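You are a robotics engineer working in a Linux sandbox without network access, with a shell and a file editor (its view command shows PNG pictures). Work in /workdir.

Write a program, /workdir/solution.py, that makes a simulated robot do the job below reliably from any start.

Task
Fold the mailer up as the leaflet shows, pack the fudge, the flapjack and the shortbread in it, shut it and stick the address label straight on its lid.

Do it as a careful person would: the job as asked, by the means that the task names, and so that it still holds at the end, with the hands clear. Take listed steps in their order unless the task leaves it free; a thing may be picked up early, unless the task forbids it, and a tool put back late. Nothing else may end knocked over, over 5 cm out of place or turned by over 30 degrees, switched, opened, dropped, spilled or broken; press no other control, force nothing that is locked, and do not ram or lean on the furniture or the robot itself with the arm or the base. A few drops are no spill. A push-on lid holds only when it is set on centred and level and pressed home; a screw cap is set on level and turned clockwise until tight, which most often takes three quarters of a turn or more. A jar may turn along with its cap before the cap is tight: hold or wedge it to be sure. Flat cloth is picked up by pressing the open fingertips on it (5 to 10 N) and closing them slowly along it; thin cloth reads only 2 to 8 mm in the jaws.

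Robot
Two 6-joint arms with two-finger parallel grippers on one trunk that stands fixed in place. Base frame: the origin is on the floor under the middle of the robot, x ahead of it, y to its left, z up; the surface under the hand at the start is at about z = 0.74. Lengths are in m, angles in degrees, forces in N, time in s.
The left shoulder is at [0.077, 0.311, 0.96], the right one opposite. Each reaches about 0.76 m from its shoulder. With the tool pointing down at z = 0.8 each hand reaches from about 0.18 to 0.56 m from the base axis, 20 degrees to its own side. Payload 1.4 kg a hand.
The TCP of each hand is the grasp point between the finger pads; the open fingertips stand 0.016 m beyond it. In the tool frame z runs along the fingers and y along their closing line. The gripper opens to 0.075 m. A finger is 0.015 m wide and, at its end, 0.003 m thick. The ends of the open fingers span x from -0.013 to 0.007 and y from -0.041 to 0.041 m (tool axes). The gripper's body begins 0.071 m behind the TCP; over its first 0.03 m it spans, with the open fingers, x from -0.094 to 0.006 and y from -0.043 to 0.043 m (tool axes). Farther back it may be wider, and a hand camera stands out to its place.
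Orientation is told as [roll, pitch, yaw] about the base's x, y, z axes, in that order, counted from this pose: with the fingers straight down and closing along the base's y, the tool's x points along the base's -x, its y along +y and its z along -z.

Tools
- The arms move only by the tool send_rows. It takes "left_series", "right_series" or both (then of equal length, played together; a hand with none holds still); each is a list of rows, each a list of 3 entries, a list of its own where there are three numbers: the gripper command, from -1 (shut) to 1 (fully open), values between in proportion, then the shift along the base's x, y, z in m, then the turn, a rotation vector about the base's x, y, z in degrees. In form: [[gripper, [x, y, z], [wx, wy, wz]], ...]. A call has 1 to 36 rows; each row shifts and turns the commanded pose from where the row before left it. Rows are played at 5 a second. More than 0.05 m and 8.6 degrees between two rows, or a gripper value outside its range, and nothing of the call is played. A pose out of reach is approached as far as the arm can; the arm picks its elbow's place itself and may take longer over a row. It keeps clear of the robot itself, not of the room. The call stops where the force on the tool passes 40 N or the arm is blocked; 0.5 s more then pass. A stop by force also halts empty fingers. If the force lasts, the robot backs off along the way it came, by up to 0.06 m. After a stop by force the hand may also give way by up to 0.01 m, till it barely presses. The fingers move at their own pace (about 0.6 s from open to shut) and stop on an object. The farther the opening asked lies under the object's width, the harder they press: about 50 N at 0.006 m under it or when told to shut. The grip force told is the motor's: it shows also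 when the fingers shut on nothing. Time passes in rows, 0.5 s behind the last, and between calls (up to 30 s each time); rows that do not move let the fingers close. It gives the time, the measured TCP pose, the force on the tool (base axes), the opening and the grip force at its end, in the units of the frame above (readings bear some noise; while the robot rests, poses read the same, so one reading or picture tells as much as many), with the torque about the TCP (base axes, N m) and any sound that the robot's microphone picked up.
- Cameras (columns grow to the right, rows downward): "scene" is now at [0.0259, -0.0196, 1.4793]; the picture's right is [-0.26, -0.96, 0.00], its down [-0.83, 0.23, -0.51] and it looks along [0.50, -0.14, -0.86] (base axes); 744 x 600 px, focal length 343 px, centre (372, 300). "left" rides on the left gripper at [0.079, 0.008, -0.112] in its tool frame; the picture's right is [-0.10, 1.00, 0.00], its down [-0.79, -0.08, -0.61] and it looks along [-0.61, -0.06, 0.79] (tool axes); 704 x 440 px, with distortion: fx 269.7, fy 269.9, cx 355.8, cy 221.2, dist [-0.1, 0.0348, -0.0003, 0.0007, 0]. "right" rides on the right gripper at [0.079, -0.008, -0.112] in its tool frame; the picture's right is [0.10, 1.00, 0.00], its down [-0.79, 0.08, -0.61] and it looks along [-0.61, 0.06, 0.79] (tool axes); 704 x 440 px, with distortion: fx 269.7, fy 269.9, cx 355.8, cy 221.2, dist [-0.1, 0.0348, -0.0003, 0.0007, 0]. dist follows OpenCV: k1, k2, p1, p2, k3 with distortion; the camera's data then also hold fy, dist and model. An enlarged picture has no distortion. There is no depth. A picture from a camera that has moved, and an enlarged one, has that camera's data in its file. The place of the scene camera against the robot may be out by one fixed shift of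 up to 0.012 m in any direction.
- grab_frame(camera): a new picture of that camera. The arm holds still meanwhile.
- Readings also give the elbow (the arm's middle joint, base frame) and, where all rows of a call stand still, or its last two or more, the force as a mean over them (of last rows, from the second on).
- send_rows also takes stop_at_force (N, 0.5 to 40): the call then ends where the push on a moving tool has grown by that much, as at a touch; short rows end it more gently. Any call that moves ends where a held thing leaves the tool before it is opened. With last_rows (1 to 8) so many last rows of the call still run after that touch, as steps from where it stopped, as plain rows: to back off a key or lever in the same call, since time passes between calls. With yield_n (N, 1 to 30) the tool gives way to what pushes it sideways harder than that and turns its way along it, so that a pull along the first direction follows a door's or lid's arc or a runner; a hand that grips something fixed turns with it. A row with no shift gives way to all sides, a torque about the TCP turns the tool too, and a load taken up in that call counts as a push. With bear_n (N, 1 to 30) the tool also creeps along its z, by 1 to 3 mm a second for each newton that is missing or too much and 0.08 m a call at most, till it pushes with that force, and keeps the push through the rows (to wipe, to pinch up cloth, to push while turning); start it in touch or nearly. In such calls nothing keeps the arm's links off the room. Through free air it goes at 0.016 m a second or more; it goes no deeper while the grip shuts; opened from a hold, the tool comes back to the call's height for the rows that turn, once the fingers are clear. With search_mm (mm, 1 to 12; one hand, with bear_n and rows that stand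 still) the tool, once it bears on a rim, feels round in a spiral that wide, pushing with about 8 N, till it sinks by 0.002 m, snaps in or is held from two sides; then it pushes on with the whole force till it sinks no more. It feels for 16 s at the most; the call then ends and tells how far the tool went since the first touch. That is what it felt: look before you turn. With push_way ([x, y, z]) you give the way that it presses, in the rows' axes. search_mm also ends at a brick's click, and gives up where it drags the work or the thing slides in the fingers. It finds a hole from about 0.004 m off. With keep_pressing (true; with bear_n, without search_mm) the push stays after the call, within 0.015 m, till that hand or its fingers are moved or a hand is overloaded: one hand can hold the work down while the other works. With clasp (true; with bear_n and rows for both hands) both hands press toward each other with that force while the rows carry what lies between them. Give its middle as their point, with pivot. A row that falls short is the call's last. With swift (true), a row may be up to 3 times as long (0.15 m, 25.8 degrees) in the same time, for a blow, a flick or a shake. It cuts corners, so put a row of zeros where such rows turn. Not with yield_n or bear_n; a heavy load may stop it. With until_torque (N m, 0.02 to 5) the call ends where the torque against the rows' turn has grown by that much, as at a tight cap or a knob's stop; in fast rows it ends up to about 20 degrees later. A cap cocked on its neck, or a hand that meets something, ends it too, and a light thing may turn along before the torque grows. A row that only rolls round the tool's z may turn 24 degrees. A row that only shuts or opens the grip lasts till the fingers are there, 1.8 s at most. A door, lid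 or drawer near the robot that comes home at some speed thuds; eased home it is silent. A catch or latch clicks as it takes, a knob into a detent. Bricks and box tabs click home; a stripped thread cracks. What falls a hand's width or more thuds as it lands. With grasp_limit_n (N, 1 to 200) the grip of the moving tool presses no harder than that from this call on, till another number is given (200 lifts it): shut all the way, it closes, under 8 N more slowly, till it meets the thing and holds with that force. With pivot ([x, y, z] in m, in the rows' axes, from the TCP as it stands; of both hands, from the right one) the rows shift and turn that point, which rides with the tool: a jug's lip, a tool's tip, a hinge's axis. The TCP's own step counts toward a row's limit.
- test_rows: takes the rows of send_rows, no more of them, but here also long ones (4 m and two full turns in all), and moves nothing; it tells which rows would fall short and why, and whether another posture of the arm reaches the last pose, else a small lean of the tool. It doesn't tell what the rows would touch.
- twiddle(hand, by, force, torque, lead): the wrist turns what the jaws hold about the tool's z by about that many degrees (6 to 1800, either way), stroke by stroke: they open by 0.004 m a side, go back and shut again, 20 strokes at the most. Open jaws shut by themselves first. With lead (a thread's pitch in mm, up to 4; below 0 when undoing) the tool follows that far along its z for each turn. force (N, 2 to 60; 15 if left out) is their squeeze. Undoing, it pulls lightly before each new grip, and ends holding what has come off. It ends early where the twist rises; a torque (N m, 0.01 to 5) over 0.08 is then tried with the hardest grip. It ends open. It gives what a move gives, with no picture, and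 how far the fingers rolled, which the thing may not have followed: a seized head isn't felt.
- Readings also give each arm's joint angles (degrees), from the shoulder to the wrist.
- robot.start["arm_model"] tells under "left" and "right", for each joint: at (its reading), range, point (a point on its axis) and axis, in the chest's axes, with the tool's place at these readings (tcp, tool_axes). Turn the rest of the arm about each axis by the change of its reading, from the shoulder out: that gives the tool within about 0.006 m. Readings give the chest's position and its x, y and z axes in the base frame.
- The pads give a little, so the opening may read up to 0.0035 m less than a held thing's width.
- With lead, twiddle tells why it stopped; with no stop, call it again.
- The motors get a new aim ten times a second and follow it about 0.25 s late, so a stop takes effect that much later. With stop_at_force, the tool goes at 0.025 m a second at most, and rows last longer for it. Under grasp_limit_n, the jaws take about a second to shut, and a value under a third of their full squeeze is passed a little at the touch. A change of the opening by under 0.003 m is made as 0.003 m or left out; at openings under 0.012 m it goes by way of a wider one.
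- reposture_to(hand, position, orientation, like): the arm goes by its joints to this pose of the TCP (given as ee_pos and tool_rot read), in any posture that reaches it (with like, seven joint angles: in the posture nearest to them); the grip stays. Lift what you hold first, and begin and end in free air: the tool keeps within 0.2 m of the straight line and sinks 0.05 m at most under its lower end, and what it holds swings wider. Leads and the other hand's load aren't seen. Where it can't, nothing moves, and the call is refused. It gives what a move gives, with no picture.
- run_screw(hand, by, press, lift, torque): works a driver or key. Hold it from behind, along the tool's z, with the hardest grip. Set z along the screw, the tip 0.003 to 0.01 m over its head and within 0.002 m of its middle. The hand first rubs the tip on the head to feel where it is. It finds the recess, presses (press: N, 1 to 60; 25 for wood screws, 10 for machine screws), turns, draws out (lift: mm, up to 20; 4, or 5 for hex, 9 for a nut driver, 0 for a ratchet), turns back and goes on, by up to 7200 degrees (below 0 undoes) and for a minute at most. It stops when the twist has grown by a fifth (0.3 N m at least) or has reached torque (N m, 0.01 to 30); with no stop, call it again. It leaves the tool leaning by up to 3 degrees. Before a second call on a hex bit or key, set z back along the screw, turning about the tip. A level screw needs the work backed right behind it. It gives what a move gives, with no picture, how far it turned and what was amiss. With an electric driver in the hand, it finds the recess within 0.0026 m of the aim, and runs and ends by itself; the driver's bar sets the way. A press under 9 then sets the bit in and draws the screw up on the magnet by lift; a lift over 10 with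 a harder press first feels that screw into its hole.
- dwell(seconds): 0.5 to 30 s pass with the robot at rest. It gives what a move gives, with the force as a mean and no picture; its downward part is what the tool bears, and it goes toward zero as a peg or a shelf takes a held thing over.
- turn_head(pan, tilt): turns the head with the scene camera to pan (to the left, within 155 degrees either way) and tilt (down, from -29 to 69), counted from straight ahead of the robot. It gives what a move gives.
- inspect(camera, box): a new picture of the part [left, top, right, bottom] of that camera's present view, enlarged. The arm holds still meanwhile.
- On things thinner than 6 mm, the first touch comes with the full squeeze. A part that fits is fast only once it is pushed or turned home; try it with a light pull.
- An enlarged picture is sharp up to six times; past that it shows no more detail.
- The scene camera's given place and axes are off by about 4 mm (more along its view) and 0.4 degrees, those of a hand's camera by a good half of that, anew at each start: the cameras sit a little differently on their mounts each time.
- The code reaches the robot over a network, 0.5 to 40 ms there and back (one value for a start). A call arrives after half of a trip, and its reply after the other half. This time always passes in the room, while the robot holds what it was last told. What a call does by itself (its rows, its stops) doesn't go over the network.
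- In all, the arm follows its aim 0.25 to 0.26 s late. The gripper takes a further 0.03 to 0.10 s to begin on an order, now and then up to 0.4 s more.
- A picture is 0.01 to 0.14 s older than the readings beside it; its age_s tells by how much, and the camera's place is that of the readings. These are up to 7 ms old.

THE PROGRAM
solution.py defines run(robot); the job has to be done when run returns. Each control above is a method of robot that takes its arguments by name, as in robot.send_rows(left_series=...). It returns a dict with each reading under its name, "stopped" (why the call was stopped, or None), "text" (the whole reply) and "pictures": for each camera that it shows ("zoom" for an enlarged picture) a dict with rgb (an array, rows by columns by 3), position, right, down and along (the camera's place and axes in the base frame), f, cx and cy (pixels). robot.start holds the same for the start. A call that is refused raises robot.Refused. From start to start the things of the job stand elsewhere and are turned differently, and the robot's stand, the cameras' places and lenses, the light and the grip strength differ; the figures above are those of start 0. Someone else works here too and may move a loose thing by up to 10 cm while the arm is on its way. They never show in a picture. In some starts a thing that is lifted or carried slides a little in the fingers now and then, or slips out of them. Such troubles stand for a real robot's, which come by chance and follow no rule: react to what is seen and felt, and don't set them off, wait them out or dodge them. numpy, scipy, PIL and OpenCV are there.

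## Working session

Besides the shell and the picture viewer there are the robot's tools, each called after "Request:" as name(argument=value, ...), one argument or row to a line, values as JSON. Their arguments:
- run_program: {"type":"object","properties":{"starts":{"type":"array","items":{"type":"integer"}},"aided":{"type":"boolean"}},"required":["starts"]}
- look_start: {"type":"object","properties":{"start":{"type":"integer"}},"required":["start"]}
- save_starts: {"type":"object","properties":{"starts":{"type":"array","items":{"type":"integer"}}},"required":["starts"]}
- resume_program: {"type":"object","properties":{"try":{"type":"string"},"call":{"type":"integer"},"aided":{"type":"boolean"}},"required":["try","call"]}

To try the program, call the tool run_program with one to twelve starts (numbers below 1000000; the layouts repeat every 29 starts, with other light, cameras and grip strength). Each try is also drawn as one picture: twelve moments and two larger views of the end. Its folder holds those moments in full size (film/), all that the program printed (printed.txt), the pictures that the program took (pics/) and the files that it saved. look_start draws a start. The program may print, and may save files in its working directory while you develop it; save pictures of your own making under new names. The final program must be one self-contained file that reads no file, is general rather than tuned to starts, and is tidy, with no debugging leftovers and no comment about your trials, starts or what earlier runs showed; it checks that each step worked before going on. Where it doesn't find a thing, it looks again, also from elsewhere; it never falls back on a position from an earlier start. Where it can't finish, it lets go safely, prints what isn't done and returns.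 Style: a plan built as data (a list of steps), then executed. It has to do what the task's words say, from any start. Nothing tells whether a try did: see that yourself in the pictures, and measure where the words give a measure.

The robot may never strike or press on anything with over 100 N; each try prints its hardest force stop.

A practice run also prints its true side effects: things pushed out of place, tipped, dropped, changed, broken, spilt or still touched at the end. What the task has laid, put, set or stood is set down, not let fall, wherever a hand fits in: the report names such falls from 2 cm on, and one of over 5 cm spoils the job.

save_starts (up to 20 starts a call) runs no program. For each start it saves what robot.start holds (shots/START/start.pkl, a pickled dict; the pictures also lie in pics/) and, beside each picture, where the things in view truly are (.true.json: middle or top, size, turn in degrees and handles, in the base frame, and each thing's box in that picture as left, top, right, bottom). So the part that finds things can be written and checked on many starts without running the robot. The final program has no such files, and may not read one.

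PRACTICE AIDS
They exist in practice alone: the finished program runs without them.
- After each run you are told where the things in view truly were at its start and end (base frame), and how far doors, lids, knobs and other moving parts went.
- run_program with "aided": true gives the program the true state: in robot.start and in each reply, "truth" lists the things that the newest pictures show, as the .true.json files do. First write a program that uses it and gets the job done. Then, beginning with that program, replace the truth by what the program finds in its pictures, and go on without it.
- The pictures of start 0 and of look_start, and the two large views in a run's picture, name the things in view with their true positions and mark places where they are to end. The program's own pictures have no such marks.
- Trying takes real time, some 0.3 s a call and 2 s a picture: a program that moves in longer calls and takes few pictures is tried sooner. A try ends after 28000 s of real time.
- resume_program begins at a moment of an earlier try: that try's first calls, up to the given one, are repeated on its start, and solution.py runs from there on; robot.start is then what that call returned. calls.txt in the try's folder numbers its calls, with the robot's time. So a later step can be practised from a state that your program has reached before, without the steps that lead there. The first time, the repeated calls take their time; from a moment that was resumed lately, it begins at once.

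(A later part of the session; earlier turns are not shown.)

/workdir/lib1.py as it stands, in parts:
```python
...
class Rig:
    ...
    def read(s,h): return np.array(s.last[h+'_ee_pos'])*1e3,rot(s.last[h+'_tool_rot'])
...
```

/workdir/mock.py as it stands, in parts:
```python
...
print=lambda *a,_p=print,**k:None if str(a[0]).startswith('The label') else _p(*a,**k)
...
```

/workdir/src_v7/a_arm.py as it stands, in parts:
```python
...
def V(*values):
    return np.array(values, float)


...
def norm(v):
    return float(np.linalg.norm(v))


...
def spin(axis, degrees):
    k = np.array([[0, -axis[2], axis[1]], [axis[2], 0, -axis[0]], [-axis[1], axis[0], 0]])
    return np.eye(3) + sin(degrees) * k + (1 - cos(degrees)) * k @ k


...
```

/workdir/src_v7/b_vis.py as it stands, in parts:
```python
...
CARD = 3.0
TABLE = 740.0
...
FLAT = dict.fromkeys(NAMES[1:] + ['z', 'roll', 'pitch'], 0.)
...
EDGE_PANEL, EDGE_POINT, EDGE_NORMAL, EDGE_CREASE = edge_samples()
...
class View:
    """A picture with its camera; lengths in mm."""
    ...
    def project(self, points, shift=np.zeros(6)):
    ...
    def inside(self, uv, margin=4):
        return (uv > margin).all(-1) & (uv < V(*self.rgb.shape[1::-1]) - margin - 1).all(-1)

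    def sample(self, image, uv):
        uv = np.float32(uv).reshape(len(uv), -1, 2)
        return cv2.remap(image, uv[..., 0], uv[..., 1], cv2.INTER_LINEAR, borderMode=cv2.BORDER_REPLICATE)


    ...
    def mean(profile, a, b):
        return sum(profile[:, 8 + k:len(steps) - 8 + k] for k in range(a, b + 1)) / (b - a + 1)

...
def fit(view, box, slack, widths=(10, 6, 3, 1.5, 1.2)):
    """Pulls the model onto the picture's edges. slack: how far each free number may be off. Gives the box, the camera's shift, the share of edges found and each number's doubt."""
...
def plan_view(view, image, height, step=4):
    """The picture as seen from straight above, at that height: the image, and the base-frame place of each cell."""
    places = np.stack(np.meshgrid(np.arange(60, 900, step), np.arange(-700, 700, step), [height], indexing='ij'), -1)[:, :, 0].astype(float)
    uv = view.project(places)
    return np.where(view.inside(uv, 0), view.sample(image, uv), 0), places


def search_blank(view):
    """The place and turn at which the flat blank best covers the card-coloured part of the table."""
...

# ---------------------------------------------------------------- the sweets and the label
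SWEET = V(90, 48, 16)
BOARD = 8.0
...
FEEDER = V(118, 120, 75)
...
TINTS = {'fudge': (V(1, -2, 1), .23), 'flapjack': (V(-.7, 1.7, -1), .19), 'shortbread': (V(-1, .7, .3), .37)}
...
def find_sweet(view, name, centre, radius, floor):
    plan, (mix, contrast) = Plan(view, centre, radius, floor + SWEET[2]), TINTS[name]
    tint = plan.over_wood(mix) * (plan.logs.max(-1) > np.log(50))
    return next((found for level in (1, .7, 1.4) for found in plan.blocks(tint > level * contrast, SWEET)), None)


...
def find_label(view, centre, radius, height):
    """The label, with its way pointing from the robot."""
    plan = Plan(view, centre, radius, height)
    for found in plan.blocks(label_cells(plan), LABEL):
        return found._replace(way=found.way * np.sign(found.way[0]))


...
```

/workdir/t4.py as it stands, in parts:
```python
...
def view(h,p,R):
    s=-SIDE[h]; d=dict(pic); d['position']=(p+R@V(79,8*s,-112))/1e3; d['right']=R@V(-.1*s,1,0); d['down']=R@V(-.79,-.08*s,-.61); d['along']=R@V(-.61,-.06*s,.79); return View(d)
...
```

View /workdir/pics/m.png

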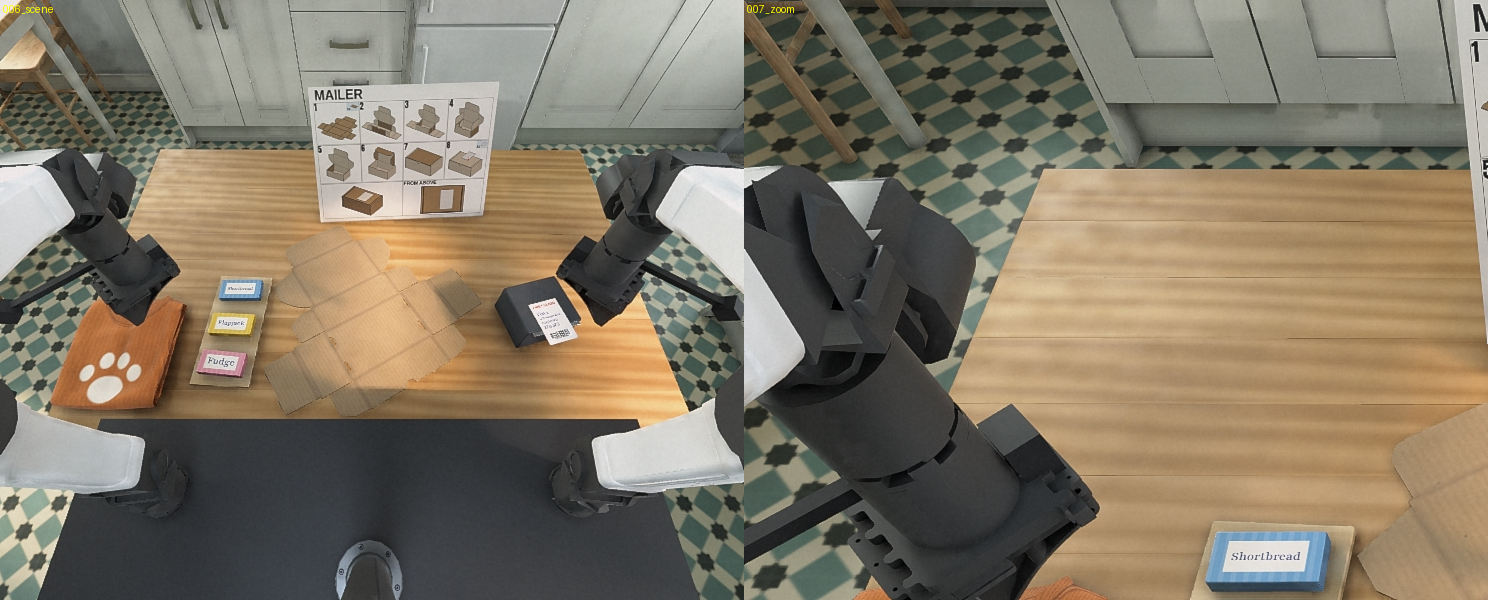

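```bash
cd /workdir; ls shots | tr '\n' ' '; sed -n 132,236p src/b_vis.py; sed -n 301,339p src/b_vis.py; ls *.py | tr '\n' ' '
```

```text
0 1 10 11 12 13 14 15 16 17 18 19 2 3 4 5 6 7 8 9 def visible_edges(view, box):
    """The edge samples that the view can see: index, place on the panel, and what sort of mark each makes."""
    Rs, ts = place_panels(box)
    R, t = Rs[EDGE_PANEL], ts[EDGE_PANEL]
    p = np.einsum('nij,nj->ni', R, EDGE_POINT) + t
    out = np.einsum('nij,nj->ni', R, EDGE_NORMAL)
    ray = p - view.eye
    far = np.linalg.norm(ray, axis=1)
    ray /= far[:, None]
    across = np.cross(np.cross(R[:, :, 2], out), ray)
    across *= (np.sign((across * out).sum(1)) / np.linalg.norm(across, axis=1).clip(1e-6))[:, None]
    bend = np.array([0] + [abs(box[n]) for n in NAMES[1:]] + [999])[EDGE_CREASE]
    front = np.sign(-(ray * R[:, :, 2]).sum(1))
    lift = np.where(bend == 999, np.sign((across * R[:, :, 2]).sum(1)), front) * CARD / 2
    inner_far, inner = first_hit(Rs, ts, view.eye, ray - across * (2 / far)[:, None])
    outer_far, _ = first_hit(Rs, ts, view.eye, ray + across * (4 / far)[:, None])
    good = (inner == EDGE_PANEL) & np.isfinite(inner_far) & (abs((ray * R[:, :, 2]).sum(1)) > .12) & view.inside(view.project(p))
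    good &= (bend > 12) | (EDGE_CREASE == EDGE_PANEL)
    kind = np.where(bend <= 12, 2, np.isfinite(outer_far) * 1)
    return np.flatnonzero(good), (EDGE_POINT + lift[:, None] * Z)[good], across[good], kind[good]


def edge_evidence(view, uv, normal, kind, reach):
    """How much each place along each sample's normal looks like that sample's edge."""
    steps = np.arange(-reach - 8, reach + 9)
    along = np.c_[-normal[:, 1], normal[:, 0]]
    grid = uv[:, None, None] + steps[:, None] * normal[:, None, None] + V(-3, -1.5, 0, 1.5, 3)[:, None, None] * along[:, None, None]
    light, warm = (view.sample(image, grid).reshape(grid.shape[:3]).mean(1) for image in (view.light, view.warm))

    def mean(profile, a, b):
        return sum(profile[:, 8 + k:len(steps) - 8 + k] for k in range(a, b + 1)) / (b - a + 1)

    def soft(x):
        return x * x / (1 + x * x)

    sharp = abs(mean(light, 1, 2) - mean(light, -2, -1) - .3 * (mean(light, 4, 5) - mean(light, -5, -4)))
    tint = mean(warm, 1, 4) - mean(warm, -4, -1)
    groove = np.minimum(mean(light, 5, 7), mean(light, -7, -5)) - mean(light, -1, 1)
    card = mean(warm, -6, -3)
    usual = np.median(card[:, reach][card[:, reach] > .25]) if (card[:, reach] > .25).any() else .5
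    clear = (np.minimum(card, mean(warm, 5, 8)) > usual - .3) & (card < usual + .25)
    score = np.choose(kind[:, None], [.75 * soft(np.maximum(tint, 0) / .09) + .35 * soft(sharp / .08), .8 * soft(sharp / .07), .5 * soft(np.maximum(groove, 0) / .035)])
    raw = np.choose(kind[:, None], [np.maximum(tint, 0) / .09 + .5 * sharp / .08, sharp / .07, groove])
    peak = np.ones_like(score, bool)
    peak[:, 1:-1] = (raw[:, 1:-1] >= raw[:, :-2]) & (raw[:, 1:-1] >= raw[:, 2:])
    peak[:, [0, -1]] = False
    a, b, c = np.roll(raw, 1, 1), raw, np.roll(raw, -1, 1)
    place = steps[8:-8] + np.clip(.5 * (a - c) / np.minimum(a - 2 * b + c, -1e-9), -.5, .5)
    return score * clear * peak, place, clear[:, reach]


CAMERA = ('ex', 'ey', 'ez', 'wx', 'wy', 'wz')


def fit(view, box, slack, widths=(10, 6, 3, 1.5, 1.2)):
    """Pulls the model onto the picture's edges. slack: how far each free number may be off. Gives the box, the camera's shift, the share of edges found and each number's doubt."""
    keys, sigma = list(slack), V(*slack.values())
    x = np.zeros(len(keys))

    def state(x):
        change = dict(zip(keys, x))
        return {k: v + change.get(k, 0) for k, v in box.items()}, V(*[change.get(k, 0) for k in CAMERA])

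    def places(x, index, local):
        moved, shift = state(x)
        Rs, ts = place_panels(moved)
        return np.einsum('nij,nj->ni', Rs[EDGE_PANEL[index]], local) + ts[EDGE_PANEL[index]], shift

    for width in widths:
        moved, shift = state(x)
        seen = copy.copy(view)
        seen.move(shift)
        index, local, across, kind = visible_edges(seen, moved)
        if len(index) < 10:
            return moved, shift, 0., dict(slack)
        p, _ = places(x, index, local)
        uv = seen.project(p)
        tangent = seen.project(p + np.cross(across, p - seen.eye) / 300) - uv
        normal = np.c_[-tangent[:, 1], tangent[:, 0]] / np.linalg.norm(tangent, axis=1).clip(1e-9)[:, None]
        normal *= np.sign(((seen.project(p + across) - uv) * normal).sum(1))[:, None]
        score, place, clear = edge_evidence(view, uv, normal, kind, int(3 * width) + 2)
        J = np.array([((view.project(*places(x + e * .1, index, local)) - uv) * normal).sum(1) / .1 for e in np.eye(len(x))]).T
        dx = np.zeros(len(x))
        for _ in range(8):
            w = score ** 2 * np.exp(-.5 * ((place - (J @ dx)[:, None]) / width) ** 2)
            total = w.sum(1)
            aim, trust = (w * place).sum(1) / (total + 1e-9), total / (total + .08)
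            H = J.T @ (J * trust[:, None]) / (4 * width ** 2) + np.diag(sigma ** -2)
            dx = np.linalg.solve(H, J.T @ (trust * aim) / (4 * width ** 2) - x / sigma ** 2)
        x += dx
    return (*state(x), trust[clear].sum() / max(clear.sum(), 30), dict(zip(keys, np.sqrt(np.diag(np.linalg.inv(H))))))


def ranked(view, boxes, slack, widths):
    """Each of these boxes fitted, with its share of edges found; the best first."""
    return sorted((fit(view, box, slack, widths)[:3:2] for box in boxes), key=lambda each: -each[1])


def plan_view(view, image, height, step=4):
    """The picture as seen from straight above, at that height: the image, and the base-frame place of each cell."""
    places = np.stack(np.meshgrid(np.arange(60, 900, step), np.arange(-700, 700, step), [height], indexing='ij'), -1)[:, :, 0].astype(float)
    uv = view.project(places)
    return np.where(view.inside(uv, 0), view.sample(image, uv), 0), places


def find_sweet(view, name, centre, radius, floor):
    plan, (mix, contrast) = Plan(view, centre, radius, floor + SWEET[2]), TINTS[name]
    tint = plan.over_wood(mix) * (plan.logs.max(-1) > np.log(50))
    return next((found for level in (1, .7, 1.4) for found in plan.blocks(tint > level * contrast, SWEET)), None)


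def share_inside(view, name, frame):
    """How much of that sweet's top shows inside the mailer."""
    plan, (mix, contrast) = Plan(view, frame.origin, 190, TABLE + CARD + SWEET[2]), TINTS[name]
    inside = (abs((plan.places - frame.origin) @ frame.R)[..., :2] < (92, 62)).all(-1)
    return (inside & (plan.over_wood(mix) > contrast) & (plan.logs.max(-1) > np.log(35))).sum() * plan.step ** 2 / SWEET[0] / SWEET[1]


def label_cells(plan):
    """The white label with its print filled in; the feeder's thin bright bar is left out."""
    white = cv2.morphologyEx(np.uint8((plan.over_wood(V(-.5, 0, 1.5)) > .55) & (plan.over_wood(V(1, 0, 0)) > -.3)), cv2.MORPH_CLOSE, np.ones((5, 5)))
    cv2.fillPoly(white, cv2.findContours(white, cv2.RETR_EXTERNAL, cv2.CHAIN_APPROX_NONE)[0], 1)
    return cv2.morphologyEx(white, cv2.MORPH_OPEN, cv2.getStructuringElement(cv2.MORPH_ELLIPSE, (9, 9))) > 0


def find_label(view, centre, radius, height):
    """The label, with its way pointing from the robot."""
    plan = Plan(view, centre, radius, height)
    for found in plan.blocks(label_cells(plan), LABEL):
        return found._replace(way=found.way * np.sign(found.way[0]))


def hanging_label(view, tip, R, droop):
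    """For a label that hangs from a fingertip at that slope: how far aside its middle line runs, and by how much it is turned, in the axes R."""
    view, slope = copy.copy(view), spin(R[:, 0], -droop)
    view.eye, view.R = tip + (view.eye - tip) @ slope, view.R @ slope
    plan = Plan(view, tip, 110, tip[2], 1.2)
    x, y, _ = ((plan.places[label_cells(plan)] - tip) @ R).T
    near = (abs(x) < 60) & (y < 100)
    end = y[near].max() if near.any() else 0
    band = near & (end - 52 < y) & (y < end - 14)
    if .85 < band.sum() * plan.step ** 2 / 38 / LABEL[1] < 1.15:
        lean, aside = np.polyfit(y[band] - end + 68, x[band], 1)
        return aside, -atan(lean, 1)
chk.py d.py dry.py e.py e2.py fitarm.py fitbody.py geo.py hv.py kin.py lay.py lay2.py lib0.py lib1.py mock.py mont.py ops.py pk.py rect.py solution.py st.py t1.py t10.py t11.py t12.py t13.py t14.py t15.py t16.py t17.py t18.py t19.py t2.py t20.py t21.py t22.py t23.py t24.py t3.py t4.py t5.py t6.py t7.py t8.py t9.py tail.py vis.py vt.py 
```

Request:
save_starts(
  starts=[35,58,59,60,61,62,63,64,65,66,67,68,69,70,71,72,73,74,75,76],
)

```text
shots/35: start.pkl, pics/000_scene.true.json, pics/000_right.true.json, pics/000_left.true.json
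shots/58: start.pkl, pics/000_scene.true.json, pics/000_right.true.json, pics/000_left.true.json
shots/59: start.pkl, pics/000_scene.true.json, pics/000_right.true.json, pics/000_left.true.json
shots/60: start.pkl, pics/000_scene.true.json, pics/000_right.true.json, pics/000_left.true.json
shots/61: start.pkl, pics/000_scene.true.json, pics/000_right.true.json, pics/000_left.true.json
shots/62: start.pkl, pics/000_scene.true.json, pics/000_right.true.json, pics/000_left.true.json
shots/63: start.pkl, pics/000_scene.true.json, pics/000_right.true.json, pics/000_left.true.json
shots/64: start.pkl, pics/000_scene.true.json, pics/000_right.true.json, pics/000_left.true.json
shots/65: start.pkl, pics/000_scene.true.json, pics/000_right.true.json, pics/000_left.true.json
shots/66: start.pkl, pics/000_scene.true.json, pics/000_right.true.json, pics/000_left.true.json
shots/67: start.pkl, pics/000_scene.true.json, pics/000_right.true.json, pics/000_left.true.json
shots/68: start.pkl, pics/000_scene.true.json, pics/000_right.true.json, pics/000_left.true.json
shots/69: start.pkl, pics/000_scene.true.json, pics/000_right.true.json, pics/000_left.true.json
shots/70: start.pkl, pics/000_scene.true.json, pics/000_right.true.json, pics/000_left.true.json
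shots/71: start.pkl, pics/000_scene.true.json, pics/000_right.true.json, pics/000_left.true.json
shots/72: start.pkl, pics/000_scene.true.json, pics/000_right.true.json, pics/000_left.true.json
shots/73: start.pkl, pics/000_scene.true.json, pics/000_right.true.json, pics/000_left.true.json
shots/74: start.pkl, pics/000_scene.true.json, pics/000_right.true.json, pics/000_left.true.json
shots/75: start.pkl, pics/000_scene.true.json, pics/000_right.true.json, pics/000_left.true.json
shots/76: start.pkl, pics/000_scene.true.json, pics/000_right.true.json, pics/000_left.true.json
```

Request:
save_starts(
  starts=[87,88,89,90,91,92,93,94,95,96,97,98,99,100,101,102,103,104,105,106],
)

```text
shots/87: start.pkl, pics/000_scene.true.json, pics/000_right.true.json, pics/000_left.true.json
shots/88: start.pkl, pics/000_scene.true.json, pics/000_right.true.json, pics/000_left.true.json
shots/89: start.pkl, pics/000_scene.true.json, pics/000_right.true.json, pics/000_left.true.json
shots/90: start.pkl, pics/000_scene.true.json, pics/000_right.true.json, pics/000_left.true.json
shots/91: start.pkl, pics/000_scene.true.json, pics/000_right.true.json, pics/000_left.true.json
shots/92: start.pkl, pics/000_scene.true.json, pics/000_right.true.json, pics/000_left.true.json
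shots/93: start.pkl, pics/000_scene.true.json, pics/000_right.true.json, pics/000_left.true.json
shots/94: start.pkl, pics/000_scene.true.json, pics/000_right.true.json, pics/000_left.true.json
shots/95: start.pkl, pics/000_scene.true.json, pics/000_right.true.json, pics/000_left.true.json
shots/96: start.pkl, pics/000_scene.true.json, pics/000_right.true.json, pics/000_left.true.json
shots/97: start.pkl, pics/000_scene.true.json, pics/000_right.true.json, pics/000_left.true.json
shots/98: start.pkl, pics/000_scene.true.json, pics/000_right.true.json, pics/000_left.true.json
shots/99: start.pkl, pics/000_scene.true.json, pics/000_right.true.json, pics/000_left.true.json
shots/100: start.pkl, pics/000_scene.true.json, pics/000_right.true.json, pics/000_left.true.json
shots/101: start.pkl, pics/000_scene.true.json, pics/000_right.true.json, pics/000_left.true.json
shots/102: start.pkl, pics/000_scene.true.json, pics/000_right.true.json, pics/000_left.true.json
shots/103: start.pkl, pics/000_scene.true.json, pics/000_right.true.json, pics/000_left.true.json
shots/104: start.pkl, pics/000_scene.true.json, pics/000_right.true.json, pics/000_left.true.json
shots/105: start.pkl, pics/000_scene.true.json, pics/000_right.true.json, pics/000_left.true.json
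shots/106: start.pkl, pics/000_scene.true.json, pics/000_right.true.json, pics/000_left.true.json
```

Request:
save_starts(
  starts=[116,117,118,119,120,121,122,123,124,125,126,127,128,129,130,131,132,133,134,135],
)

```text
shots/116: start.pkl, pics/000_scene.true.json, pics/000_right.true.json, pics/000_left.true.json
shots/117: start.pkl, pics/000_scene.true.json, pics/000_right.true.json, pics/000_left.true.json
shots/118: start.pkl, pics/000_scene.true.json, pics/000_right.true.json, pics/000_left.true.json
shots/119: start.pkl, pics/000_scene.true.json, pics/000_right.true.json, pics/000_left.true.json
shots/120: start.pkl, pics/000_scene.true.json, pics/000_right.true.json, pics/000_left.true.json
shots/121: start.pkl, pics/000_scene.true.json, pics/000_right.true.json, pics/000_left.true.json
shots/122: start.pkl, pics/000_scene.true.json, pics/000_right.true.json, pics/000_left.true.json
shots/123: start.pkl, pics/000_scene.true.json, pics/000_right.true.json, pics/000_left.true.json
shots/124: start.pkl, pics/000_scene.true.json, pics/000_right.true.json, pics/000_left.true.json
shots/125: start.pkl, pics/000_scene.true.json, pics/000_right.true.json, pics/000_left.true.json
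shots/126: start.pkl, pics/000_scene.true.json, pics/000_right.true.json, pics/000_left.true.json
shots/127: start.pkl, pics/000_scene.true.json, pics/000_right.true.json, pics/000_left.true.json
shots/128: start.pkl, pics/000_scene.true.json, pics/000_right.true.json, pics/000_left.true.json
shots/129: start.pkl, pics/000_scene.true.json, pics/000_right.true.json, pics/000_left.true.json
shots/130: start.pkl, pics/000_scene.true.json, pics/000_right.true.json, pics/000_left.true.json
shots/131: start.pkl, pics/000_scene.true.json, pics/000_right.true.json, pics/000_left.true.json
shots/132: start.pkl, pics/000_scene.true.json, pics/000_right.true.json, pics/000_left.true.json
shots/133: start.pkl, pics/000_scene.true.json, pics/000_right.true.json, pics/000_left.true.json
shots/134: start.pkl, pics/000_scene.true.json, pics/000_right.true.json, pics/000_left.true.json
shots/135: start.pkl, pics/000_scene.true.json, pics/000_right.true.json, pics/000_left.true.json
```

Request:
save_starts(
  starts=[145,146,147,148,149,150,151,152,153,154,155,156,157,158,159,160,161,162,163,164],
)

```text
shots/145: start.pkl, pics/000_scene.true.json, pics/000_right.true.json, pics/000_left.true.json
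shots/146: start.pkl, pics/000_scene.true.json, pics/000_right.true.json, pics/000_left.true.json
shots/147: start.pkl, pics/000_scene.true.json, pics/000_right.true.json, pics/000_left.true.json
shots/148: start.pkl, pics/000_scene.true.json, pics/000_right.true.json, pics/000_left.true.json
shots/149: start.pkl, pics/000_scene.true.json, pics/000_right.true.json, pics/000_left.true.json
shots/150: start.pkl, pics/000_scene.true.json, pics/000_right.true.json, pics/000_left.true.json
shots/151: start.pkl, pics/000_scene.true.json, pics/000_right.true.json, pics/000_left.true.json
shots/152: start.pkl, pics/000_scene.true.json, pics/000_right.true.json, pics/000_left.true.json
shots/153: start.pkl, pics/000_scene.true.json, pics/000_right.true.json, pics/000_left.true.json
shots/154: start.pkl, pics/000_scene.true.json, pics/000_right.true.json, pics/000_left.true.json
shots/155: start.pkl, pics/000_scene.true.json, pics/000_right.true.json, pics/000_left.true.json
shots/156: start.pkl, pics/000_scene.true.json, pics/000_right.true.json, pics/000_left.true.json
shots/157: start.pkl, pics/000_scene.true.json, pics/000_right.true.json, pics/000_left.true.json
shots/158: start.pkl, pics/000_scene.true.json, pics/000_right.true.json, pics/000_left.true.json
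shots/159: start.pkl, pics/000_scene.true.json, pics/000_right.true.json, pics/000_left.true.json
shots/160: start.pkl, pics/000_scene.true.json, pics/000_right.true.json, pics/000_left.true.json
shots/161: start.pkl, pics/000_scene.true.json, pics/000_right.true.json, pics/000_left.true.json
shots/162: start.pkl, pics/000_scene.true.json, pics/000_right.true.json, pics/000_left.true.json
shots/163: start.pkl, pics/000_scene.true.json, pics/000_right.true.json, pics/000_left.true.json
shots/164: start.pkl, pics/000_scene.true.json, pics/000_right.true.json, pics/000_left.true.json
```

Request:
save_starts(
  starts=[174,175,176,177,178,179,180,181,182,183,184,185,186,187,188,189,190,191,192,193],
)

```text
shots/174: start.pkl, pics/000_scene.true.json, pics/000_right.true.json, pics/000_left.true.json
shots/175: start.pkl, pics/000_scene.true.json, pics/000_right.true.json, pics/000_left.true.json
shots/176: start.pkl, pics/000_scene.true.json, pics/000_right.true.json, pics/000_left.true.json
shots/177: start.pkl, pics/000_scene.true.json, pics/000_right.true.json, pics/000_left.true.json
shots/178: start.pkl, pics/000_scene.true.json, pics/000_right.true.json, pics/000_left.true.json
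shots/179: start.pkl, pics/000_scene.true.json, pics/000_right.true.json, pics/000_left.true.json
shots/180: start.pkl, pics/000_scene.true.json, pics/000_right.true.json, pics/000_left.true.json
shots/181: start.pkl, pics/000_scene.true.json, pics/000_right.true.json, pics/000_left.true.json
shots/182: start.pkl, pics/000_scene.true.json, pics/000_right.true.json, pics/000_left.true.json
shots/183: start.pkl, pics/000_scene.true.json, pics/000_right.true.json, pics/000_left.true.json
shots/184: start.pkl, pics/000_scene.true.json, pics/000_right.true.json, pics/000_left.true.json
shots/185: start.pkl, pics/000_scene.true.json, pics/000_right.true.json, pics/000_left.true.json
shots/186: start.pkl, pics/000_scene.true.json, pics/000_right.true.json, pics/000_left.true.json
shots/187: start.pkl, pics/000_scene.true.json, pics/000_right.true.json, pics/000_left.true.json
shots/188: start.pkl, pics/000_scene.true.json, pics/000_right.true.json, pics/000_left.true.json
shots/189: start.pkl, pics/000_scene.true.json, pics/000_right.true.json, pics/000_left.true.json
shots/190: start.pkl, pics/000_scene.true.json, pics/000_right.true.json, pics/000_left.true.json
shots/191: start.pkl, pics/000_scene.true.json, pics/000_right.true.json, pics/000_left.true.json
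shots/192: start.pkl, pics/000_scene.true.json, pics/000_right.true.json, pics/000_left.true.json
shots/193: start.pkl, pics/000_scene.true.json, pics/000_right.true.json, pics/000_left.true.json
```

```bash
cd /workdir; sed -n 1,74p src/b_vis.py; nproc; cat > vb.py <<'EOF'
"""vision bench over shots"""
import sys,glob,pickle,json,os
from multiprocessing import Pool
exec(open('src/a_arm.py').read()+open('src/b_vis.py').read()+open('src/c_rig.py').read())
def load(n):
    st=pickle.load(open(f'shots/{n}/start.pkl','rb')); T=json.load(open(f'shots/{n}/pics/000_scene.true.json'))
    T=T if isinstance(T,list) else T.get('truth') or T.get('things')
    return View(st['pictures']['scene']),{t['name']:t for t in T}
SH=sorted(int(os.path.basename(p)) for p in glob.glob('shots/*'))
def one(n):
    v,T=load(n); m=T['mailer']; o=[]
    b=search_blank(v); e=V(b['x']-m['centre'][0]*1e3,b['y']-m['centre'][1]*1e3,b['yaw']-m['yaw'])
    if norm(e[:2])>22 or abs(e[2])>4: o.append('BLANK%s'%e.round())
    sh=fit(v,dict(FLAT,x=m['centre'][0]*1e3,y=m['centre'][1]*1e3,yaw=m['yaw']),dict(x=20,y=20,yaw=4,ez=10,wx=.4,wy=.4),(6,4,2,1.2,1))[2]
    for k in TINTS:
        if k in T:
            f=find_sweet(v,k,V(440,270),360,TABLE+BOARD)
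            if not f or norm(f.middle[:2]-V(*T[k]['centre'][:2])*1e3)>22: o.append(k+('?' if not f else '!!'))
    if 'address label' in T:
        f=find_label(v,V(410,-400),280,TABLE+FEEDER[2])
        if not f or norm(f.middle[:2]-V(*T['address label']['centre'][:2])*1e3)>22: o.append('label'+('?' if not f else '!!'))
    return n,round(float(sh),2),o
if __name__=='__main__':
    R=Pool(4).map(one,SH)
    print([r for r in R if r[2]]); print(sorted((r[1],r[0]) for r in R)[:12], np.median([r[1] for r in R]))
EOF
time python3 vb.py
```

```text
# ---------------------------------------------------------------- the mailer's shape
CARD = 3.0
TABLE = 740.0
FRONT, BACK = -61.3, 61.3


def mirrored(half):
    return half + [(-x, y) for x, y in reversed(half)]


def blank_panels():
    """name: (parent, hinge point, direction from the hinge outward, outline), all as the blank lies flat."""
    notch = [(10 * cos(a), -130 + 10 * sin(a)) for a in (0, 30, 60, 80)]
    corner = [(62.3 + 20 * cos(a), 292 + 20 * sin(a)) for a in (0, 30, 60, 90)]
    panels = {
        'base': (None, (0, 0), (0, 1), mirrored([(98.3, -61.3), (98.3, 61.3)])),
        'front': ('base', (0, -61.3), (0, -1), mirrored([(95, -61.3), (95, -130)] + notch)),
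        'back': ('base', (0, 61.3), (0, 1), mirrored([(95, 61.3), (95, 131)])),
        'lid': ('back', (0, 131), (0, 1), mirrored([(86.8, 131), (86.8, 249.4)])),
        'flap': ('lid', (0, 249.4), (0, 1), mirrored([(82.3, 249.4)] + corner)),
    }
    ear = [(95, 128.5), (130.6, 124.5), (152.9, 112), (152.9, 67), (149.4, 63.5), (95, 63.5)]
    wing = [(86.8, 242.5), (146.8, 221), (146.8, 183.5), (134, 165), (121.6, 149.3), (106.7, 138), (94.3, 134), (86.8, 134)]
    for side, s in (('R', 1), ('L', -1)):
        for name, parent, x, outline in (
                ('fear', 'front', 95, [(u, -v) for u, v in ear]), ('bear', 'back', 95, ear), ('wing', 'lid', 86.8, wing),
                ('outer', 'base', 98.3, [(98.3, -62.5), (167.3, -62.5), (167.3, 62.5), (98.3, 62.5)]),
                ('top', 'outer' + side, 167.3, [(167.3, -61), (174.2, -61), (174.2, 61), (167.3, 61)]),
                ('inner', 'top' + side, 174.2, [(174.2, -58.8), (241.5, -55.8), (241.5, 55.8), (174.2, 58.8)])):
            panels[name + side] = (parent, (s * x, 0), (s, 0), [(s * u, v) for u, v in outline])
    return panels


PANELS = blank_panels()
NAMES = list(PANELS)
FLAT = dict.fromkeys(NAMES[1:] + ['z', 'roll', 'pitch'], 0.)
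SLOTS = [[(sx * x, sy * y) for x, y in ((89.4, 19.6), (94.3, 19.6), (94.3, 44.9), (89.4, 44.9))] for sx in (1, -1) for sy in (1, -1)]


def panel_masks():
    masks = np.zeros((len(NAMES), 700, 700), np.uint8)
    for mask, name in zip(masks, NAMES):
        cv2.fillPoly(mask, [np.int32((np.array(PANELS[name][3]) + 350) * 16)], 1, shift=4)
    return masks


MASKS = panel_masks()


def edge_samples(step=7.0):
    """Points on the cut edges and creases: panel, place on the flat blank, outward normal, and the crease's child panel (-1: cut)."""
    rows = []
    for k, name in enumerate(NAMES):
        for hole, outline in enumerate([PANELS[name][3]] + (SLOTS if name == 'base' else [])):
            outline = np.array(outline, float)
            sense = np.sign(cv2.contourArea(np.float32(outline), True)) * (-1 if hole else 1)
            for a, b in zip(outline, np.roll(outline, -1, 0)):
                length = np.linalg.norm(b - a)
                normal = sense * V(b[1] - a[1], a[0] - b[0]) / length
                count = max(1, round(length / step))
                for u in (np.arange(count) + .5) / count:
                    p = a + u * (b - a)
                    x, y = np.int32(np.round(p + normal * 1.5 + 350))
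                    joined = [j for j in np.flatnonzero(MASKS[:, y, x]) if j != k and not hole
                              and (PANELS[NAMES[j]][0] == name or PANELS[name][0] == NAMES[j])]
                    rows.append((k, *p, *normal, max(joined[0], k) if joined else -1))
    rows = np.array(rows)
    zero = np.zeros((len(rows), 1))
    return rows[:, 0].astype(int), np.c_[rows[:, 1:3], zero], np.c_[rows[:, 3:5], zero], rows[:, 5].astype(int)


EDGE_PANEL, EDGE_POINT, EDGE_NORMAL, EDGE_CREASE = edge_samples()


2
[(1, 0.61, ['label?']), (4, 0.58, ['flapjack?', 'shortbread?']), (7, 0.57, ['flapjack?', 'shortbread?', 'label?']), (8, 0.61, ['label?']), (9, 0.61, ['flapjack!!', 'shortbread?']), (13, 0.57, ['shortbread?']), (14, 0.56, ['fudge?', 'label?']), (15, 0.54, ['shortbread?']), (16, 0.56, ['flapjack?', 'shortbread?']), (17, 0.62, ['fudge?', 'flapjack?', 'shortbread?']), (18, 0.56, ['shortbread!!', 'label?']), (35, 0.58, ['BLANK[233. 517. -49.]', 'label?']), (59, 0.62, ['shortbread?', 'label?']), (61, 0.52, ['label?']), (62, 0.58, ['label?']), (63, 0.54, ['label?']), (64, 0.58, ['shortbread?']), (67, 0.57, ['shortbread?']), (68, 0.58, ['flapjack?', 'shortbread?']), (69, 0.62, ['flapjack?', 'shortbread?', 'label?']), (70, 0.59, ['flapjack?', 'shortbread?']), (72, 0.55, ['fudge?', 'label?']), (73, 0.61, ['shortbread?']), (75, 0.54, ['fudge?']), (76, 0.59, ['shortbread?', 'label?']), (87, 0.59, ['label?']), (88, 0.61, ['flapjack?', 'shortbread?']), (89, 0.59, ['label?']), (90, 0.6, ['shortbread?']), (91, 0.6, ['label?']), (92, 0.56, ['label!!']), (93, 0.6, ['shortbread?']), (94, 0.59, ['shortbread?', 'label!!']), (96, 0.56, ['shortbread?', 'label?']), (98, 0.59, ['flapjack?', 'shortbread?', 'label?']), (100, 0.47, ['fudge?', 'flapjack?', 'shortbread?']), (102, 0.55,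 ['BLANK[305. 652. -40.]', 'shortbread!!', 'label?']), (104, 0.6, ['fudge?', 'flapjack?']), (105, 0.54, ['shortbread?', 'label?']), (106, 0.62, ['label?']), (118, 0.64, ['label?']), (119, 0.55, ['shortbread?', 'label?']), (120, 0.62, ['label?']), (123, 0.56, ['flapjack?', 'shortbread?']), (124, 0.64, ['shortbread?']), (125, 0.58, ['label?']), (126, 0.58, ['shortbread?']), (128, 0.53, ['label?']), (129, 0.6, ['shortbread?']), (130, 0.57, ['label?']), (131, 0.58, ['shortbread?']), (132, 0.56, ['BLANK[23.  6.  0.]', 'shortbread?', 'label!!']), (134, 0.6, ['shortbread?', 'label?']), (135, 0.62, ['label?']), (145, 0.57, ['label?']), (148, 0.56, ['shortbread?', 'label?']), (149, 0.57, ['label?']), (150, 0.49, ['fudge?', 'flapjack?', 'shortbread?']), (152, 0.59, ['flapjack?', 'shortbread?', 'label?']), (153, 0.59, ['label?']), (154, 0.62, ['shortbread?']), (155, 0.59, ['flapjack?', 'shortbread?']), (156, 0.6, ['flapjack?', 'shortbread?', 'label?']), (157, 0.61, ['shortbread?']), (158, 0.5, ['flapjack?', 'shortbread?']), (159, 0.6, ['label?']), (162, 0.59, ['label?']), (163, 0.58, ['label?']), (164, 0.61, ['label?']), (174, 0.55, ['flapjack?', 'shortbread?']), (177, 0.56, ['label?']), (179, 0.56, ['flapjack?', 'shortbread?']), (180, 0.58, ['BLANK[113.  29. -37.]', 'label?']), (181, 0.61, ['flapjack?', 'shortbread?', 'label?']), (182, 0.62, ['BLANK[314. 477.  33.]', 'label?']), (183, 0.57, ['flapjack?', 'shortbread?']), (184, 0.62, ['shortbread?']), (185, 0.61, ['flapjack?', 'shortbread?']), (186, 0.63, ['shortbread?']), (188, 0.59, ['fudge?', 'label?']), (189, 0.59, ['flapjack?', 'shortbread?']), (190, 0.58, ['shortbread!!']), (192, 0.58, ['shortbread?']), (193, 0.58, ['label?'])]
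[(0.47, 100), (0.49, 150), (0.5, 158), (0.51, 160), (0.52, 58), (0.52, 61), (0.52, 161), (0.53, 128), (0.53, 187), (0.54, 15), (0.54, 63), (0.54, 75)] 0.58
real	0m45.404s
user	1m24.465s
sys	0m3.924s
```

```bash
cd /workdir; cat > vb2.py <<'EOF'
exec(open('vb.py').read().split('def one')[0])
import time
def search2(view,c=.02,s1=1,s2=1):
    warm, places = plan_view(view, view.warm, TABLE + CARD)
    slope = np.dstack(np.gradient(cv2.GaussianBlur(warm, (0, 0), s1)))
    slope = cv2.GaussianBlur(slope / np.hypot(np.linalg.norm(slope, axis=2, keepdims=True), c), (0, 0), s2)
    slope, cut, yaws, scores = np.pad(slope, ((90, 90), (90, 90), (0, 0))), EDGE_CREASE < 0, range(-140, -38, 2), []
    for yaw in yaws:
        turn, outline = spin(Z, yaw)[:2].T, np.zeros((181, 181, 2), np.float32)
        outline[tuple(np.int32(EDGE_POINT[cut] @ turn / 4 + 90.5).T)] = EDGE_NORMAL[cut] @ turn
        scores.append(cv2.matchTemplate(np.float32(slope), outline, cv2.TM_CCORR))
    scores=np.array(scores)
    k, *cell = np.unravel_index(np.argmax(scores), scores.shape)
    best=scores.max(); scores[max(k-4,0):k+5,max(cell[0]-7,0):cell[0]+8,max(cell[1]-7,0):cell[1]+8]=0
    return dict(x=places[tuple(cell)][0], y=places[tuple(cell)][1], yaw=float(yaws[k])), best/scores.max(), best/cut.sum()
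def one(n):
    v,T=load(n); m=T['mailer']; t=time.process_time()
    b,r,q=search2(v,*map(float,sys.argv[1:])); e=V(b['x']-m['centre'][0]*1e3,b['y']-m['centre'][1]*1e3,b['yaw']-m['yaw'])
    return round(float(r),2),n,round(float(q),2),e.round().tolist(),round(time.process_time()-t,2)
if __name__=='__main__':
    cv2.setNumThreads(1)
    R=Pool(2).map(one,SH)
    print(sorted(R)[:5], np.median([r[0] for r in R])); print([r for r in R if norm(r[3][:2])>22 or abs(r[3][2])>3])
EOF
python3 vb2.py .02 1 1; python3 vb2.py .01 1 1;  python3 vb2.py .02 .6 1
```

```text
[(1.26, 74, 0.21, [-1.0, -2.0, 0.0], 0.51), (1.4, 132, 0.27, [19.0, 2.0, 0.0], 0.52), (1.47, 100, 0.31, [8.0, 0.0, 1.0], 0.51), (1.56, 103, 0.27, [3.0, 6.0, 0.0], 0.5), (1.61, 161, 0.34, [-1.0, 2.0, 0.0], 0.62)] 2.18
[]
[(1.2, 74, 0.24, [-1.0, -2.0, 0.0], 0.65), (1.42, 100, 0.35, [8.0, 0.0, 1.0], 0.52), (1.43, 132, 0.31, [19.0, 2.0, 0.0], 0.51), (1.51, 103, 0.31, [3.0, 6.0, 0.0], 0.51), (1.55, 161, 0.39, [-1.0, 2.0, 0.0], 0.52)] 2.105
[]
[(1.4, 74, 0.23, [-1.0, -2.0, 0.0], 0.52), (1.53, 100, 0.32, [8.0, 0.0, -1.0], 0.6), (1.54, 132, 0.28, [19.0, 2.0, 0.0], 0.51), (1.68, 103, 0.28, [3.0, 6.0, 0.0], 0.5), (1.72, 75, 0.42, [3.0, 14.0, 1.0], 0.52)] 2.29
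[]
```

```bash
cd /workdir; python3 - <<'EOF'
s=open('src/b_vis.py').read()
a=s.index('def plan_view'); b=s.index('# ---------------------------------------------------------------- the sweets and the label')
s=s[:a]+'''def search_blank(view, step=4):
    """The place and turn at which the flat blank's outline best follows the edges between card and the warmer-coloured wood."""
    places = np.stack(np.meshgrid(np.arange(60, 900, step), np.arange(-700, 700, step), TABLE + CARD, indexing='ij'), -1)[:, :, 0]
    slope = np.dstack(np.gradient(cv2.GaussianBlur(view.sample(view.warm, view.project(places)), (0, 0), .6)))
    slope = cv2.GaussianBlur(slope / np.hypot(np.linalg.norm(slope, axis=2, keepdims=True), .02), (0, 0), 1)
    slope, cut, yaws, scores = np.pad(np.float32(slope), ((90, 90), (90, 90), (0, 0))), EDGE_CREASE < 0, range(-150, -28, 2), []
    for yaw in yaws:
        turn, outline = spin(Z, yaw)[:2].T, np.zeros((181, 181, 2), np.float32)
        outline[tuple(np.int32(EDGE_POINT[cut] @ turn / step + 90.5).T)] = EDGE_NORMAL[cut] @ turn
        scores.append(cv2.matchTemplate(slope, outline, cv2.TM_CCORR))
    k, row, column = np.unravel_index(np.argmax(scores), np.shape(scores))
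    return dict(x=places[row, column, 0], y=places[row, column, 1], yaw=float(yaws[k]))


'''+s[b:]
open('src/b_vis.py','w').write(s)
EOF
grep -n plan_view src/*.py mock.py
cat > vb3.py <<'EOF'
exec(open('vb.py').read().split('def one')[0])
def hidden(v,t,size):
    c=V(*t['centre'])*1e3; R=spin(Z,t['yaw'])
    g=np.array([(x,y,0) for x in np.linspace(-.5,.5,9) for y in np.linspace(-.5,.5,9)])*size
    uv=v.project(c+V(0,0,size[2]/2)+g@R.T)
    px=v.sample(np.float32(v.rgb),uv)[:,0]
    return float(np.mean((px.max(1)<75)|~v.inside(uv,3))), px
def one(n):
    v,T=load(n); m=T['mailer']; o=[]
    b=search_blank(v); e=V(b['x']-m['centre'][0]*1e3,b['y']-m['centre'][1]*1e3,b['yaw']-m['yaw'])
    if norm(e[:2])>22 or abs(e[2])>4: o.append('BLANK%s'%e.round())
    for k in [*TINTS,'address label']:
        if k in T:
            f=find_sweet(v,k,V(440,270),360,TABLE+BOARD) if k in TINTS else find_label(v,V(410,-400),280,TABLE+FEEDER[2])
            h,px=hidden(v,T[k],SWEET if k in TINTS else V(60,90,0))
            if (not f and h<.03) or (f and norm(f.middle[:2]-V(*T[k]['centre'][:2])*1e3)>22): o.append((k,'?' if not f else '!!',round(h,2)))
    return n,o
if __name__=='__main__':
    cv2.setNumThreads(1)
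    R=Pool(2).map(one,SH); bad=[r for r in R if r[1]]
    print(bad)
    ims=[]
    for n,o in bad:
        v,T=load(n)
        for k,*_ in o[:1]:
            u,w=v.project(V(*T[k]['centre'])*1e3); im=cv2.getRectSubPix(v.rgb,(120,110),(u,w)); im=cv2.resize(im,None,fx=1.6,fy=1.6,interpolation=cv2.INTER_CUBIC)
            cv2.putText(im,f'{n} {k[:5]}{_[0]}',(2,12),0,.45,(255,255,0),1); ims.append(im)
    while len(ims)%8: ims.append(ims[0]*0)
    cv2.imwrite('pics/m.png',np.vstack([np.hstack(ims[i:i+8]) for i in range(0,len(ims),8)])[...,::-1])
EOF
python3 vb3.py
```

```text
[(9, [('flapjack', '!!', 0.12)]), (18, [('shortbread', '!!', 0.0)]), (61, [('address label', '?', 0.0)]), (62, [('address label', '?', 0.0)]), (87, [('address label', '?', 0.01)]), (89, [('address label', '?', 0.0)]), (92, [('address label', '!!', 0.3)]), (94, [('address label', '!!', 0.37)]), (102, [('shortbread', '!!', 0.0)]), (118, [('address label', '?', 0.01)]), (119, [('address label', '?', 0.01)]), (132, [('address label', '!!', 0.06)]), (145, [('address label', '?', 0.02)]), (149, [('address label', '?', 0.01)]), (190, [('shortbread', '!!', 0.17)]), (193, [('address label', '?', 0.0)])]
```

View /workdir/pics/m.png

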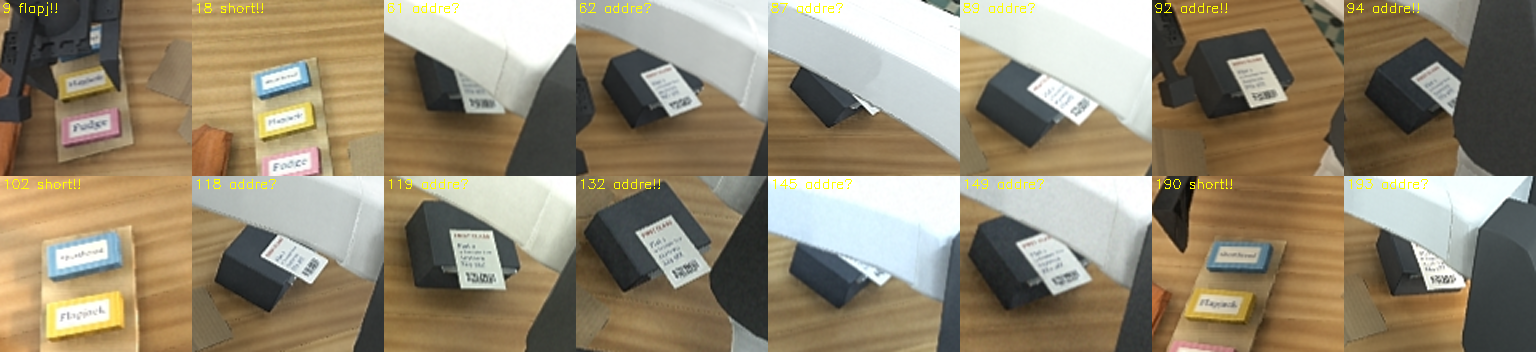

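```bash
cd /workdir; cat > vb4.py <<'EOF'
exec(open('vb.py').read().split('def one')[0])
ims=[]
for n,k in ((9,'flapjack'),(18,'shortbread'),(92,'address label'),(94,'address label'),(102,'shortbread'),(132,'address label'),(190,'shortbread')):
    v,T=load(n)
    f=find_sweet(v,k,V(440,270),360,TABLE+BOARD) if k in TINTS else find_label(v,V(410,-400),280,TABLE+FEEDER[2])
    print(n,k,f.middle.round(),round(f.misfit,1),T[k]['centre'])
    im=v.rgb.copy(); cv2.circle(im,tuple(np.int32(v.project(f.middle))),14,(255,0,255),2); ims.append(cv2.resize(im,None,fx=.5,fy=.5,interpolation=cv2.INTER_AREA))
ims.append(cv2.resize(load(74)[0].rgb,None,fx=.5,fy=.5,interpolation=cv2.INTER_AREA))
cv2.imwrite('pics/m.png',np.vstack([np.hstack(ims[i:i+4]) for i in range(0,len(ims),4)])[...,::-1])
EOF
python3 vb4.py
```

```text
9 flapjack [464. 323. 756.] 3.4 [0.455, 0.303, 0.756]
18 shortbread [543. 336. 756.] 1.7 [0.523, 0.324, 0.756]
92 address label [ 415. -521.  815.] 1.2 [0.402, -0.502, 0.815]
94 address label [ 655. -168.  815.] 3.4 [0.389, -0.547, 0.815]
102 shortbread [498. 235. 756.] 1.2 [0.48, 0.221, 0.756]
132 address label [ 349. -280.  815.] 1.1 [0.327, -0.28, 0.815]
190 shortbread [462. 435. 756.] 1.2 [0.449, 0.417, 0.756]
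```

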